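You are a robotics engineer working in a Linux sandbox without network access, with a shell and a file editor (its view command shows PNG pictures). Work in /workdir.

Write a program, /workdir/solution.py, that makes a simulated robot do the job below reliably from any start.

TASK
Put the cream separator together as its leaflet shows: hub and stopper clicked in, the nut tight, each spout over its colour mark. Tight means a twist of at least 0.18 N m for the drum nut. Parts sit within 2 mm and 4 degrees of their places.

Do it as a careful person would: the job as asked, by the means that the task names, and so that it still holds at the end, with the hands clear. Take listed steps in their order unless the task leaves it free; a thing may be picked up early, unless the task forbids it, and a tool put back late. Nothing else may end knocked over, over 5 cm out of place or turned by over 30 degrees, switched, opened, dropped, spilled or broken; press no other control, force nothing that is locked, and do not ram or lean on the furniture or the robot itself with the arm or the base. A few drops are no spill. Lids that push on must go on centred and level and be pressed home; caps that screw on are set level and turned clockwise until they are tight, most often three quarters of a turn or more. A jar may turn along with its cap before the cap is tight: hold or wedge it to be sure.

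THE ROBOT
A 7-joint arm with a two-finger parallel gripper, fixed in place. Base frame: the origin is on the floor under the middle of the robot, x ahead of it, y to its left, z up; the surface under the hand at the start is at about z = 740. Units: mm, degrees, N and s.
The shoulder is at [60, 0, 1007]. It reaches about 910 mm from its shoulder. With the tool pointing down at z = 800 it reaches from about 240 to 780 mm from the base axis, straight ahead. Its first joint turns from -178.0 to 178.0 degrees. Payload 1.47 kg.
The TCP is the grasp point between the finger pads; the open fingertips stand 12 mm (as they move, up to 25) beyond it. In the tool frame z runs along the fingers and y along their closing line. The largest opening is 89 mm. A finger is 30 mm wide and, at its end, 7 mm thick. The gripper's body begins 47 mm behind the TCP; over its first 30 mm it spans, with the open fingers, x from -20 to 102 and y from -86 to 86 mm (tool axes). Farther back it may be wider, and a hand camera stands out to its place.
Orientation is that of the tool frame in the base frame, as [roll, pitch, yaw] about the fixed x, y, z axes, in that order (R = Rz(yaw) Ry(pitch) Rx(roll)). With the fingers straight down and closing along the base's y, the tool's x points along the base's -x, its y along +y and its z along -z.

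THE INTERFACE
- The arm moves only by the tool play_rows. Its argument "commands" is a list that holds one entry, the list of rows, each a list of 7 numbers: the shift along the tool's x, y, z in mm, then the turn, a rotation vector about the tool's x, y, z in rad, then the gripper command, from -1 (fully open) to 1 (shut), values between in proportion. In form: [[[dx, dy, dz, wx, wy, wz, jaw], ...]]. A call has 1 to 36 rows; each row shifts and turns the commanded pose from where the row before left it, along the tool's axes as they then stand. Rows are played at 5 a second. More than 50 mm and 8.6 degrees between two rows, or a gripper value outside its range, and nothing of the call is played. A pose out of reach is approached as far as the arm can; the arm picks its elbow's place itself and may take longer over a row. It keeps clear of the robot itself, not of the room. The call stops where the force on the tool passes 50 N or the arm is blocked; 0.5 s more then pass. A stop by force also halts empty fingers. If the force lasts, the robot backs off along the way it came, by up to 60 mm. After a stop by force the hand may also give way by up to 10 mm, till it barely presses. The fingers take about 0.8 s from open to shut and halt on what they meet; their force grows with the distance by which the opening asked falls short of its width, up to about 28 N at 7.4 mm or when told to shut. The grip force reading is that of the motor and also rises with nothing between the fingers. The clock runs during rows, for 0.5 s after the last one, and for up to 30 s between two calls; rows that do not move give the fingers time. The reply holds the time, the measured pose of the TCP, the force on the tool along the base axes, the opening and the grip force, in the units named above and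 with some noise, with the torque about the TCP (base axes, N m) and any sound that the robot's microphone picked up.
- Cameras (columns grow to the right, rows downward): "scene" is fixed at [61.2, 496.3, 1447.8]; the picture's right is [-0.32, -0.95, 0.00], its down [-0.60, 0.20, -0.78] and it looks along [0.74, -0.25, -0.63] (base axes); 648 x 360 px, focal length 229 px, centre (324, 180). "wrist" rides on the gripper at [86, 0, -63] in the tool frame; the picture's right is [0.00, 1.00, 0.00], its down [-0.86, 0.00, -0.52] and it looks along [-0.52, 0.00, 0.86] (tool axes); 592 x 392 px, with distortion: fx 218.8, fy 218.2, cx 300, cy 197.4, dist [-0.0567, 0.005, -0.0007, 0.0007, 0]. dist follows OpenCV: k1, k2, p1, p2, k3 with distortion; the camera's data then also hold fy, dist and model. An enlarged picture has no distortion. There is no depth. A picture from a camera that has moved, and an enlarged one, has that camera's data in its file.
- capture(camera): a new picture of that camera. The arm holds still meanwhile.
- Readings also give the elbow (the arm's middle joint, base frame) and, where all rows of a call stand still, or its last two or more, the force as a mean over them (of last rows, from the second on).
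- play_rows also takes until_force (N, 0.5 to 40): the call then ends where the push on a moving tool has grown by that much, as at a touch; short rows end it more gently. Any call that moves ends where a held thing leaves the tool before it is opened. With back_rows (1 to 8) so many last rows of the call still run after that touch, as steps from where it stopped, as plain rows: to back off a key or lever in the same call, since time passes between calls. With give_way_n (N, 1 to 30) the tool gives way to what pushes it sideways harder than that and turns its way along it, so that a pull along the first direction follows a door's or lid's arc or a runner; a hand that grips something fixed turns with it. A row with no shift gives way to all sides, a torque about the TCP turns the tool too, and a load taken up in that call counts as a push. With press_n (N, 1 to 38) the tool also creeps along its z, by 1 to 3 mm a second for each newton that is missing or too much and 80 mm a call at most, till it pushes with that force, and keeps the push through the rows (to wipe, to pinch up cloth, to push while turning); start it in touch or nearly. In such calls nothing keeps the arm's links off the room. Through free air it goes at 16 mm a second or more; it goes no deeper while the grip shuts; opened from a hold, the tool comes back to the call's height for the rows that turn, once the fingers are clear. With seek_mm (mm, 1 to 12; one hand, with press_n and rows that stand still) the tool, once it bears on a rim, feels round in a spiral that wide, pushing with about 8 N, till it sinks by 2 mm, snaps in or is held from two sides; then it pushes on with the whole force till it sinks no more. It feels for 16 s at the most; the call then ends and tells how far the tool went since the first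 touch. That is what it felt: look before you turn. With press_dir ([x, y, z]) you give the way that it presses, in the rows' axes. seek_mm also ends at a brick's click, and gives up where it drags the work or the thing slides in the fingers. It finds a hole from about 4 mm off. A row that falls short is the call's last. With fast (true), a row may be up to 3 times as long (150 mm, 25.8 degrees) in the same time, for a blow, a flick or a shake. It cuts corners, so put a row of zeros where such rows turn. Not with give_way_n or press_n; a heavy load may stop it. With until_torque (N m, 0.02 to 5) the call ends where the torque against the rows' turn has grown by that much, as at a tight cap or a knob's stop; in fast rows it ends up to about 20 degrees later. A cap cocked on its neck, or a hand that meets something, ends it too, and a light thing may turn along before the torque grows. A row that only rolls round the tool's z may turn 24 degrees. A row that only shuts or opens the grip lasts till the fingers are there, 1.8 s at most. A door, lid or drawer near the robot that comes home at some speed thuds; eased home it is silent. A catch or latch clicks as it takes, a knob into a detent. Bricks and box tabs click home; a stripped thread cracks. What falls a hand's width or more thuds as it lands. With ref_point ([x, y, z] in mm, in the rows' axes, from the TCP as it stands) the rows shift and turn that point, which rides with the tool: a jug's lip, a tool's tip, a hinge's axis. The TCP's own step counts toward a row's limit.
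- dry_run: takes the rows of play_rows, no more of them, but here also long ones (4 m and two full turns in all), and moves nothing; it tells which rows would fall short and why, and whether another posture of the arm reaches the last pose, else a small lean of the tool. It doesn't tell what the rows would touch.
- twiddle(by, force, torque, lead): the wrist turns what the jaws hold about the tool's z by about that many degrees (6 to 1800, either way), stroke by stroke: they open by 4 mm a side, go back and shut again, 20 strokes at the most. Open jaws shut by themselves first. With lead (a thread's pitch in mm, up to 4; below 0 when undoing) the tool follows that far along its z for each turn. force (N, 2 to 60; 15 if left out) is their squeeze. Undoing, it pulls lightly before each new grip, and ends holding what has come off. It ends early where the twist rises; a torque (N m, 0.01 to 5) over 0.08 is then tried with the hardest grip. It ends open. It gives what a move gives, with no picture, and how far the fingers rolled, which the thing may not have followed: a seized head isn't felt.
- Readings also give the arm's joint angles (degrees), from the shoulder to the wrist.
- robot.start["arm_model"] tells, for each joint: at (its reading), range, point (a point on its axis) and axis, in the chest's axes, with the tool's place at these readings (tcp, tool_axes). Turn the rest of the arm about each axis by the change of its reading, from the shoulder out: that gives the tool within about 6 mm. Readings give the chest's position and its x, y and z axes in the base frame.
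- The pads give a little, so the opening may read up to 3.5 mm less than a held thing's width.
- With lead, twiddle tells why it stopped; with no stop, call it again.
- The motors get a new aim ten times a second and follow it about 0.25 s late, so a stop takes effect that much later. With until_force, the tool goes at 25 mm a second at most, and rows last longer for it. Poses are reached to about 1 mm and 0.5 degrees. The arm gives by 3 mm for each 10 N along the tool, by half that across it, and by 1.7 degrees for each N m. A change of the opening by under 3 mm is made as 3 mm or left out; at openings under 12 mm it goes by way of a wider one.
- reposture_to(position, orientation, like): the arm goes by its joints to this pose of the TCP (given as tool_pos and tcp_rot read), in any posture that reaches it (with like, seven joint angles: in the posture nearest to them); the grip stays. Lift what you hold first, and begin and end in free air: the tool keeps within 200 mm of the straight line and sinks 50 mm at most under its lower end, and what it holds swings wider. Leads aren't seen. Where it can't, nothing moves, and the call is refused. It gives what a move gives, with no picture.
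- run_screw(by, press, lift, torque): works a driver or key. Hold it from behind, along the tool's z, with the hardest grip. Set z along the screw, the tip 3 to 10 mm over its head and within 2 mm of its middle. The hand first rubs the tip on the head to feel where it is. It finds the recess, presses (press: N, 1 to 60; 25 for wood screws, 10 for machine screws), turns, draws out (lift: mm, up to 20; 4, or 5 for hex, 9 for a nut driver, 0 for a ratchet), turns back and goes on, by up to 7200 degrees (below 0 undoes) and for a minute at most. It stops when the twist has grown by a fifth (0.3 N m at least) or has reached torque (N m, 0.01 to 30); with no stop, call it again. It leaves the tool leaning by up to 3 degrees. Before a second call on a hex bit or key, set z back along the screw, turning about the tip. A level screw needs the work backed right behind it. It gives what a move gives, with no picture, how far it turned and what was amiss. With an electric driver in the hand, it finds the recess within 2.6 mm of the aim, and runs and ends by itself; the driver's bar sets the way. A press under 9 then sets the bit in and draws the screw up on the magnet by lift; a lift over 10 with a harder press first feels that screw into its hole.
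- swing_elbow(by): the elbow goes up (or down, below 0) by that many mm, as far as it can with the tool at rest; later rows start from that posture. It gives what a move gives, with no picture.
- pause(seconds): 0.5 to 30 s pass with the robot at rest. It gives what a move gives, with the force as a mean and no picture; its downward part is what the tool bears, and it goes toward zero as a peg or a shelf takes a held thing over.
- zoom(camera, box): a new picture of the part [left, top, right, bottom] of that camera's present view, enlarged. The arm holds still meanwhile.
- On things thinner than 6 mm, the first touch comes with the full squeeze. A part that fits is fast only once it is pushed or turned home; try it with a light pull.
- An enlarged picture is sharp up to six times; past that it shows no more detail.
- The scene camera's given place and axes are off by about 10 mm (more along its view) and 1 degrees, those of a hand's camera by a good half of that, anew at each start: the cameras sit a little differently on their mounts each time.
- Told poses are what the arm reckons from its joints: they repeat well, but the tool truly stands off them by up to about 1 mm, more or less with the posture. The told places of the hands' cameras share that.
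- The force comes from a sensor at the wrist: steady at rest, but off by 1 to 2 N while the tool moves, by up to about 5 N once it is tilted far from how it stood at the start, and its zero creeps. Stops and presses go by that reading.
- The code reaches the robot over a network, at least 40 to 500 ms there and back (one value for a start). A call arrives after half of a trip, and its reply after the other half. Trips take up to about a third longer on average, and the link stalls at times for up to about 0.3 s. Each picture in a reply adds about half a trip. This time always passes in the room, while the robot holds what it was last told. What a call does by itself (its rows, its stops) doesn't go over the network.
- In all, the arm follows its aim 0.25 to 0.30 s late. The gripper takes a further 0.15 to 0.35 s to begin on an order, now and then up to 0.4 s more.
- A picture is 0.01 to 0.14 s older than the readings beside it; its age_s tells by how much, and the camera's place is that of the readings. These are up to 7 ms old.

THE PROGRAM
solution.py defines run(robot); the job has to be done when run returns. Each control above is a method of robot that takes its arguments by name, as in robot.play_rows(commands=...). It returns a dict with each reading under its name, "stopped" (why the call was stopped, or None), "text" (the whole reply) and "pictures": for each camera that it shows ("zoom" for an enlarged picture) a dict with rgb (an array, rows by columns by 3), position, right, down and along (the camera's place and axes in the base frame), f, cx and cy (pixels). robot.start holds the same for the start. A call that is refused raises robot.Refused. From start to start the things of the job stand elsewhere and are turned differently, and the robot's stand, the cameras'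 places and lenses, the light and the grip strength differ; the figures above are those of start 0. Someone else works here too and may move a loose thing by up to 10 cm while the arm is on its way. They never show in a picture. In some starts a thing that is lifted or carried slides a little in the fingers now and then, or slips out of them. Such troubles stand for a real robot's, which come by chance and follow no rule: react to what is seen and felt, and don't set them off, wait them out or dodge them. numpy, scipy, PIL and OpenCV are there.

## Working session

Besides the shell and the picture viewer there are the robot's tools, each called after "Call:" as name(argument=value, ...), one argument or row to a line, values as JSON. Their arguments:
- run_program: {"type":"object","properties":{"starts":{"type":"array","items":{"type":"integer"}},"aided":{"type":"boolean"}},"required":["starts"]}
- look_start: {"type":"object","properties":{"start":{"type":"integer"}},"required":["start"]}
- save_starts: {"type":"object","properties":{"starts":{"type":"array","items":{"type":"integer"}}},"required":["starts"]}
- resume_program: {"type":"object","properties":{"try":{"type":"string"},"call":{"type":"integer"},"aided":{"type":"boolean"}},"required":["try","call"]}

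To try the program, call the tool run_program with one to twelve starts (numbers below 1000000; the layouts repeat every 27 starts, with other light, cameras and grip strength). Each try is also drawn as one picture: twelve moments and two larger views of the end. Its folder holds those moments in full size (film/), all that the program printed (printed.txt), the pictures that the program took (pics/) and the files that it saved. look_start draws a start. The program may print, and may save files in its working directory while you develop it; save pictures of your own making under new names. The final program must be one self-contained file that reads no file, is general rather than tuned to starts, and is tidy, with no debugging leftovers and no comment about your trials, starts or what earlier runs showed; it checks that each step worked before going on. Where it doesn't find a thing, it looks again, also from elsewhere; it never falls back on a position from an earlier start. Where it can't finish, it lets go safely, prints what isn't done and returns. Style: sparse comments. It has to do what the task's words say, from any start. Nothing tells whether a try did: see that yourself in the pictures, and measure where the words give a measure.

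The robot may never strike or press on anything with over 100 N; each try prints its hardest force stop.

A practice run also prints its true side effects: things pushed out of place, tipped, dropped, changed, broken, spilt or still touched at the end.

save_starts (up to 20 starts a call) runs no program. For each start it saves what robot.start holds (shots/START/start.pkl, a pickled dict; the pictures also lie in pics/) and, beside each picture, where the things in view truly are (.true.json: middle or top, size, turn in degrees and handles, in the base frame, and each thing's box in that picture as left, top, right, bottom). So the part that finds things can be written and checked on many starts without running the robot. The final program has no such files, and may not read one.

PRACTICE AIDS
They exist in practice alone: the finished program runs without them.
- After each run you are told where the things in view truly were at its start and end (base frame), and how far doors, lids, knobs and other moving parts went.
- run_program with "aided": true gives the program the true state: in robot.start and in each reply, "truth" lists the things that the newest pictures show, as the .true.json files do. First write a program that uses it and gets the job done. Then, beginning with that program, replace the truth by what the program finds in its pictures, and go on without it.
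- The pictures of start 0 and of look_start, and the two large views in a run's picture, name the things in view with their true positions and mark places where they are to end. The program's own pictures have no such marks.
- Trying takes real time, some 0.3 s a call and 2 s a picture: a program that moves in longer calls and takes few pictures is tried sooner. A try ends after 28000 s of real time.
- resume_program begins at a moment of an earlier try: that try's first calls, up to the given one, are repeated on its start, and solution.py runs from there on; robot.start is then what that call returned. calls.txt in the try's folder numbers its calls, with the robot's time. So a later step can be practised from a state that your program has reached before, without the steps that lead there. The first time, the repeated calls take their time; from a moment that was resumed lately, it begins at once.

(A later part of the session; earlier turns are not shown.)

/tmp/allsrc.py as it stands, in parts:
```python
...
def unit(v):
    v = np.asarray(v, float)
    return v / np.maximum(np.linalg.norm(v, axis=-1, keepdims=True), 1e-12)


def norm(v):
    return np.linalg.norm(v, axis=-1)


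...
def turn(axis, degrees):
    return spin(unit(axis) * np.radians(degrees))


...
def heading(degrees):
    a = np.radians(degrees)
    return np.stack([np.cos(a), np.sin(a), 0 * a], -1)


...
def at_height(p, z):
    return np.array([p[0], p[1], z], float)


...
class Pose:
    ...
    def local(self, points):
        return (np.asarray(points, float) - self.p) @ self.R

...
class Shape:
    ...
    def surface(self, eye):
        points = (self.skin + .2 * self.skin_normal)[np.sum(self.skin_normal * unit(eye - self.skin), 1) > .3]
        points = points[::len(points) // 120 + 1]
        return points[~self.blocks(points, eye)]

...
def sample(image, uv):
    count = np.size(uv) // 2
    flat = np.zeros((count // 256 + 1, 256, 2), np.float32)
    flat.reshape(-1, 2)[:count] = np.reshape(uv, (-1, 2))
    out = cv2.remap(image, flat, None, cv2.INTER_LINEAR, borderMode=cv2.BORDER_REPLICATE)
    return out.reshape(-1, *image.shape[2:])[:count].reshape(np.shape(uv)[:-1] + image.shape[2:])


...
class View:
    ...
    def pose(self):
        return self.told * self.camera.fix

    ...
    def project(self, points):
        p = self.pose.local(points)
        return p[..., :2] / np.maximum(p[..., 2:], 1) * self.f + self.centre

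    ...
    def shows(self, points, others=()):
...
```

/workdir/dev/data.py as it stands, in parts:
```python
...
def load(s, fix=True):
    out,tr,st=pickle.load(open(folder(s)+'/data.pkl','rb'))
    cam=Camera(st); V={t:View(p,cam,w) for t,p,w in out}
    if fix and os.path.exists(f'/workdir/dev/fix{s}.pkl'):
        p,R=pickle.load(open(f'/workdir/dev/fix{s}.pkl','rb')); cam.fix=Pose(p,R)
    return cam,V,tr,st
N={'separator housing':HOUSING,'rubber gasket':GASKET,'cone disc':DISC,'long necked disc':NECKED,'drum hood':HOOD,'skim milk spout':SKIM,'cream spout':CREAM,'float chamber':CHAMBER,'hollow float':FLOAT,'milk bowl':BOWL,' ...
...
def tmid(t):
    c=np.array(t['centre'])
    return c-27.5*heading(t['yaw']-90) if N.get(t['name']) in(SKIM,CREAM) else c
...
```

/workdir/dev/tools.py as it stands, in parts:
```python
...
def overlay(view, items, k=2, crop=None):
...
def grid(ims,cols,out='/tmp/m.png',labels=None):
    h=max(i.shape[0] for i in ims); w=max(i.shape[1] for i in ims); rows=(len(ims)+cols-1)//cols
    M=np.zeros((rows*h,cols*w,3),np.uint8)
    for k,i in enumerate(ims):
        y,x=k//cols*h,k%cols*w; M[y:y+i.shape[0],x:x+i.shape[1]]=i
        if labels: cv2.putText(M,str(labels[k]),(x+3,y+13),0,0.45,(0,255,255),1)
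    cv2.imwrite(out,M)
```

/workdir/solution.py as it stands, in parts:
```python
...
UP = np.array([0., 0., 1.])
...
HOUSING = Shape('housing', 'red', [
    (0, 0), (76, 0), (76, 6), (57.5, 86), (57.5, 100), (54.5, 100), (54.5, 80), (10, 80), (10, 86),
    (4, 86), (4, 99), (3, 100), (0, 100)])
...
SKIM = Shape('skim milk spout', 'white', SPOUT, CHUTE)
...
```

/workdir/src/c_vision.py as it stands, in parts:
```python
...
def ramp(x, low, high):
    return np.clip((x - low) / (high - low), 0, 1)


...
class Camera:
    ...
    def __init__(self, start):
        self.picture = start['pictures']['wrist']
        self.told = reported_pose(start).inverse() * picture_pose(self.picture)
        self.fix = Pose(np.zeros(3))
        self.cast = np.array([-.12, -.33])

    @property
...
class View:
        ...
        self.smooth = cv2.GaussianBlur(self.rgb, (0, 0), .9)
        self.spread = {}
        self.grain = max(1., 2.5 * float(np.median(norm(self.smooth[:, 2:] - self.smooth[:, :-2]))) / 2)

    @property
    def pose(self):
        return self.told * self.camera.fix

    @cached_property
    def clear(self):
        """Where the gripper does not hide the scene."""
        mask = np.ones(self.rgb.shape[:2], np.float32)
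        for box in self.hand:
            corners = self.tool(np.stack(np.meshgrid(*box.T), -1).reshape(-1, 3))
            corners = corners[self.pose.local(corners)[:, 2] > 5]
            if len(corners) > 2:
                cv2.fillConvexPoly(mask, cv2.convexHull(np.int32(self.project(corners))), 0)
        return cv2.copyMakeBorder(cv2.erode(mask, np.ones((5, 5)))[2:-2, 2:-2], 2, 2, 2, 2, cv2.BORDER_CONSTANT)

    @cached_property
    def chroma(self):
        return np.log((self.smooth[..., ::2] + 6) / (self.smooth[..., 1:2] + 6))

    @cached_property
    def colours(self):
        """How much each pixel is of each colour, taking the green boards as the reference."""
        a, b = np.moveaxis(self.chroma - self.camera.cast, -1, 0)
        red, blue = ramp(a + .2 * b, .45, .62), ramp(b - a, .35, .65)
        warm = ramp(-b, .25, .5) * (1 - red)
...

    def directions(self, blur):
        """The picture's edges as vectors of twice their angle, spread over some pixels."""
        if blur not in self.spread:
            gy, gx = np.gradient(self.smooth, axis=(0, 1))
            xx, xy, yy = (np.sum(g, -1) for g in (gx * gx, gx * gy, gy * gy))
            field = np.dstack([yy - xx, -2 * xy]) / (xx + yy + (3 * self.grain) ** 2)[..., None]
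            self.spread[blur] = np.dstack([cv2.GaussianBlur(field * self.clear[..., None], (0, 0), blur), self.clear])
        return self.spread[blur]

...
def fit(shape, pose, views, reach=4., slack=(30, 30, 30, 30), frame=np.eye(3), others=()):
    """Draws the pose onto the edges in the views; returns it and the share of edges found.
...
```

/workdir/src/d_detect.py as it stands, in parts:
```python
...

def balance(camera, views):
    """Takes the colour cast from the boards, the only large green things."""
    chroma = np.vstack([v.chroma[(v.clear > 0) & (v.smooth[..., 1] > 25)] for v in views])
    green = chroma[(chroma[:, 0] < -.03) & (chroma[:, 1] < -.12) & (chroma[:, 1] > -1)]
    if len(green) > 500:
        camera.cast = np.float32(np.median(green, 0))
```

View /tmp/m.png

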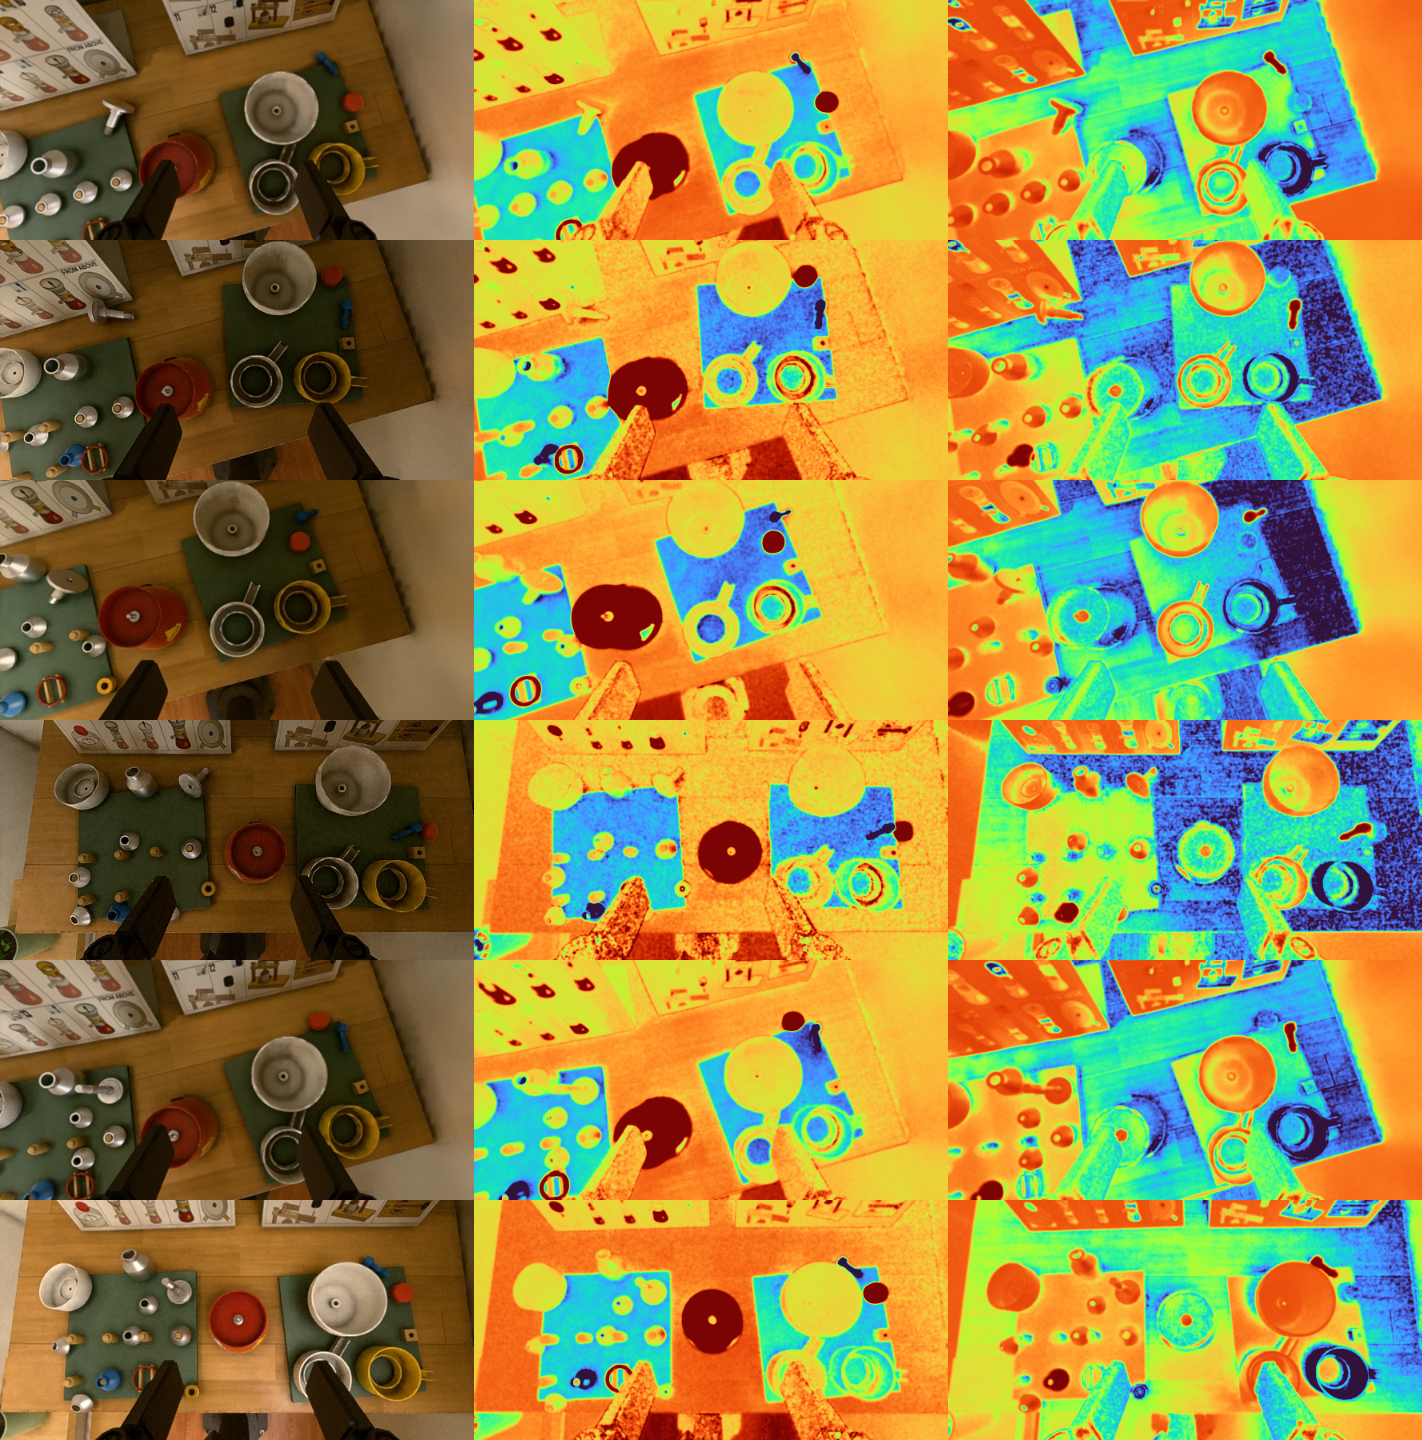

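```bash
cd /workdir && cat > /tmp/t.py <<'E'
import sys; sys.path.insert(0,'/workdir/dev')
from data import *
C={}
for s in range(15):
    cam,V,tr,st=load(s); sv=[v for t,v in V.items() if t[0]=='s']; D={}
    g=[t for t in tr if t['name']=='rubber gasket'][0]
    F=Pose(at_height(g['centre'],750),turn(UP,g['yaw']))
    def cols(x0,x1,y0,y1):
        X,Y=np.meshgrid(np.arange(x0,x1,8.),np.arange(y0,y1,8.)); P=F(np.c_[X.ravel(),Y.ravel(),0*X.ravel()])
        return np.vstack([sample(v.smooth,v.project(P[ok])) for v in sv if (ok:=v.shows(P)&(norm(P-v.pose.p)<520)).any()])
    m=cols(-200,100,-30,250); D['matL']=[m[m[:,0]<m[:,1]*1.02]]; m=cols(400,650,0,230); D['matR']=[m[m[:,0]<m[:,1]*1.02]]
    D['wood']=[cols(150,330,220,300)]; D['woodR']=[cols(720,780,0,300)];  D['woodL']=[cols(-330,-260,0,200)]
    for t in tr:
        if t['name'] in N and t['tilt']<2:
            sh=N[t['name']]; po=Pose(tmid(t)-sh.middle)
            for v in sv:
                p=po(sh.surface(po.local(v.pose.p))); ok=v.shows(p)
                if ok.sum()>20 and norm(po.p-v.pose.p)<560: D.setdefault(sh.name,[]).append(sample(v.smooth,v.project(p[ok])))
    for k,c in D.items():
        c=np.vstack(c)+22; a=np.log(c[:,0]/c[:,1]); b=np.log(c[:,2]/c[:,1]); C.setdefault(k,[]).append([np.percentile(x,[20,50,80]) for x in (a,a+.2*b,b)])
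for k,c in C.items():
    c=np.array(c); print('%-16s'%k,*['%s %5.2f [%5.2f %5.2f] %5.2f  '%(n,c[:,i,0].min(),c[:,i,1].min(),c[:,i,1].max(),c[:,i,2].max()) for i,n in enumerate('aub')])
E
python3 /tmp/t.py
```

```text
matL             a -0.18 [-0.14 -0.05] -0.04   u -0.24 [-0.20 -0.10] -0.09   b -0.57 [-0.51 -0.23] -0.20  
matR             a -0.13 [-0.11 -0.02]  0.00   u -0.22 [-0.20 -0.09] -0.06   b -0.71 [-0.65 -0.21] -0.19  
wood             a  0.29 [ 0.30  0.37]  0.39   u  0.12 [ 0.13  0.24]  0.24   b -1.02 [-0.98 -0.57] -0.52  
woodR            a  0.30 [ 0.31  0.38]  0.40   u  0.11 [ 0.13  0.24]  0.24   b -1.08 [-1.05 -0.62] -0.56  
woodL            a  0.26 [ 0.26  0.34]  0.35   u  0.15 [ 0.16  0.24]  0.24   b -0.75 [-0.71 -0.47] -0.44  
housing          a  0.68 [ 0.83  1.07]  1.14   u  0.52 [ 0.70  0.94]  1.03   b -0.82 [-0.62 -0.39] -0.25  
gasket           a  0.15 [ 0.39  0.58]  0.65   u  0.03 [ 0.28  0.50]  0.55   b -0.64 [-0.57 -0.39] -0.34  
cone disc        a  0.01 [ 0.05  0.11]  0.17   u -0.03 [ 0.02  0.08]  0.10   b -0.43 [-0.26 -0.13] -0.07  
hood             a -0.09 [ 0.03  0.10]  0.17   u -0.15 [ 0.01  0.07]  0.12   b -0.49 [-0.32 -0.16] -0.10  
skim milk spout  a  0.04 [ 0.06  0.17]  0.20   u  0.01 [ 0.03  0.10]  0.12   b -0.51 [-0.39 -0.15] -0.11  
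cream spout      a  0.20 [ 0.24  0.32]  0.34   u -0.03 [ 0.03  0.13]  0.21   b -1.50 [-1.19 -0.78] -0.54  
float            a  0.63 [ 0.89  1.00]  1.06   u  0.51 [ 0.76  0.86]  0.92   b -0.89 [-0.79 -0.54] -0.35  
milk bowl        a  0.04 [ 0.07  0.18]  0.20   u  0.01 [ 0.04  0.10]  0.12   b -0.56 [-0.43 -0.13] -0.12  
nut              a  0.10 [ 0.19  0.35]  0.41   u  0.00 [ 0.04  0.13]  0.23   b -1.22 [-1.10 -0.76] -0.38  
long necked disc a -0.65 [-0.54 -0.32] -0.18   u -0.60 [-0.48 -0.28] -0.17   b -0.02 [ 0.17  0.26]  0.30  
float chamber    a  0.08 [ 0.09  0.11]  0.13   u  0.05 [ 0.06  0.07]  0.08   b -0.25 [-0.20 -0.17] -0.15  
hub              a  0.07 [ 0.09  0.10]  0.12   u  0.04 [ 0.06  0.07]  0.08   b -0.23 [-0.17 -0.16] -0.12  
```

```bash
cd /workdir && python3 - <<'E'
s=open('src/c_vision.py').read()
i=s.index("    @cached_property\n    def chroma"); j=s.index("    def directions")
s=s[:i]+'''    @cached_property
    def colours(self):
        """How much each pixel is of each colour; "warm" is wood and yellow alike."""
        a, b = np.moveaxis(np.log((self.smooth[..., ::2] + 22) / (self.smooth[..., 1:2] + 22)), -1, 0)
        red, blue = ramp(a + .2 * b, .26, .4), ramp(b - a, .1, .35)
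        green = ramp(-a - .1 * b, -.02, .05) * (1 - blue)
        warm = ramp(a - .25 * b, .3, .4) * (1 - red)
        grey = (1 - red) * (1 - blue) * (1 - green) * (1 - warm)
        yellow = warm * (1 - .6 * ramp(a + .2 * b, .12, .2))
        names = 'red', 'blue', 'green', 'grey', 'yellow', 'warm'
        return dict(zip(names, np.float32([red, blue, green, grey, yellow, warm]) * self.clear))

'''+s[j:]
s=s.replace("        self.cast = np.array([-.12, -.33])\n","")
open('src/c_vision.py','w').write(s)
s=open('src/d_detect.py').read()
s=s[:s.index("\n\ndef balance")]
open('src/d_detect.py','w').write(s)
E
cat > /tmp/t.py <<'E'
import sys; sys.path.insert(0,'/workdir/dev')
from data import *
ims=[]
for s in (11,3,8):
    cam,V,tr,st=load(s); hv=[v for t,v in V.items() if t[0]=='h']
    h=[t for t in tr if t['name']=='separator housing'][0]
    po,_=fit(HOUSING,Pose(at_height(h['centre'],740)),hv,3,(5,5,.3,.1))
    az=h['yaw']-90+np.arange(-90,90,.25); z=np.arange(90,0,-.4); r=np.interp(z,[6,80],[75.5,57.5])
    P=po.p+heading(az)[None]*r[:,None,None]+UP*z[:,None,None]; n=heading(az)*.97+UP*.24
    best=np.full(P.shape[:2],-1.); im=np.zeros(P.shape)
    for v in hv:
        c=np.sum(unit(v.pose.p-P)*n,-1)*sample(v.clear,v.project(P)); m=c>best; im[m]=sample(v.rgb,v.project(P))[m]; best[m]=c[m]
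    im=np.ascontiguousarray(np.uint8(im[...,::-1]))
    for a in range(-80,90,10): cv2.line(im,((a+90)*4,0),((a+90)*4,20 if a in(-50,0,50) else 8),(255,255,0))
    for zz in range(10,90,10): cv2.line(im,(0,int((90-zz)*2.5)),(12,int((90-zz)*2.5)),(255,255,0))
    ims.append(im)
# chute
cam,V,tr,st=load(11)
t=[t for t in tr if t['name']=='skim milk spout'][0]; vs=[V[k] for k in('h1','h3','h5')]
po,sc=fit(SKIM,Pose(tmid(t)-SKIM.middle,turn(UP,t['yaw']-90)),vs,3); print(sc,po.p,po.tilt)
g=[t for t in tr if t['name']=='rubber gasket'][0]; F=Pose(at_height(g['centre'],750),turn(UP,g['yaw']))
row=[overlay(v,[(SKIM,po)],3,240) for v in vs]
ims.append(np.hstack(row))
grid(ims,2)
E
python3 /tmp/t.py; ls runs/009*/ runs/02[234]*/ | head -80
```

```text
0.7118603236489951 [ 459.84511238 -114.86145333  748.02455727] 0.865137888885594
runs/009_start2/:
blue_0.pkl
blue_0.png
blue_40.pkl
blue_40.png
blue_hand.pkl
blue_hand.png
bowl_0.pkl
bowl_0.png
bowl_40.pkl
bowl_40.png
bowl_hand.pkl
bowl_hand.png
calls.txt
cream_0.pkl
cream_0.png
cream_40.pkl
cream_40.png
cream_hand.pkl
cream_hand.png
disc_0.pkl
disc_0.png
disc_40.pkl
disc_40.png
disc_hand.pkl
disc_hand.png
film
film.png
float_0.pkl
float_0.png
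float_40.pkl
float_40.png
float_hand.pkl
float_hand.png
hood_0.pkl
hood_0.png
hood_40.pkl
hood_40.png
hood_hand.pkl
hood_hand.png
pics
printed.txt
solution.py

runs/022_start20/:
calls.txt
film
film.png
n1.pkl
n1.png
n2.pkl
n2.png
pics
printed.txt
solution.py

runs/023_start20/:
calls.txt
film
film.png
pics
printed.txt
solution.py

runs/024_start20/:
calls.txt
crea0.pkl
crea0.png
crea1.pkl
crea1.png
film
film.png
pics
printed.txt
skim0.pkl
skim0.png
skim1.pkl
skim1.png
solution.py
```

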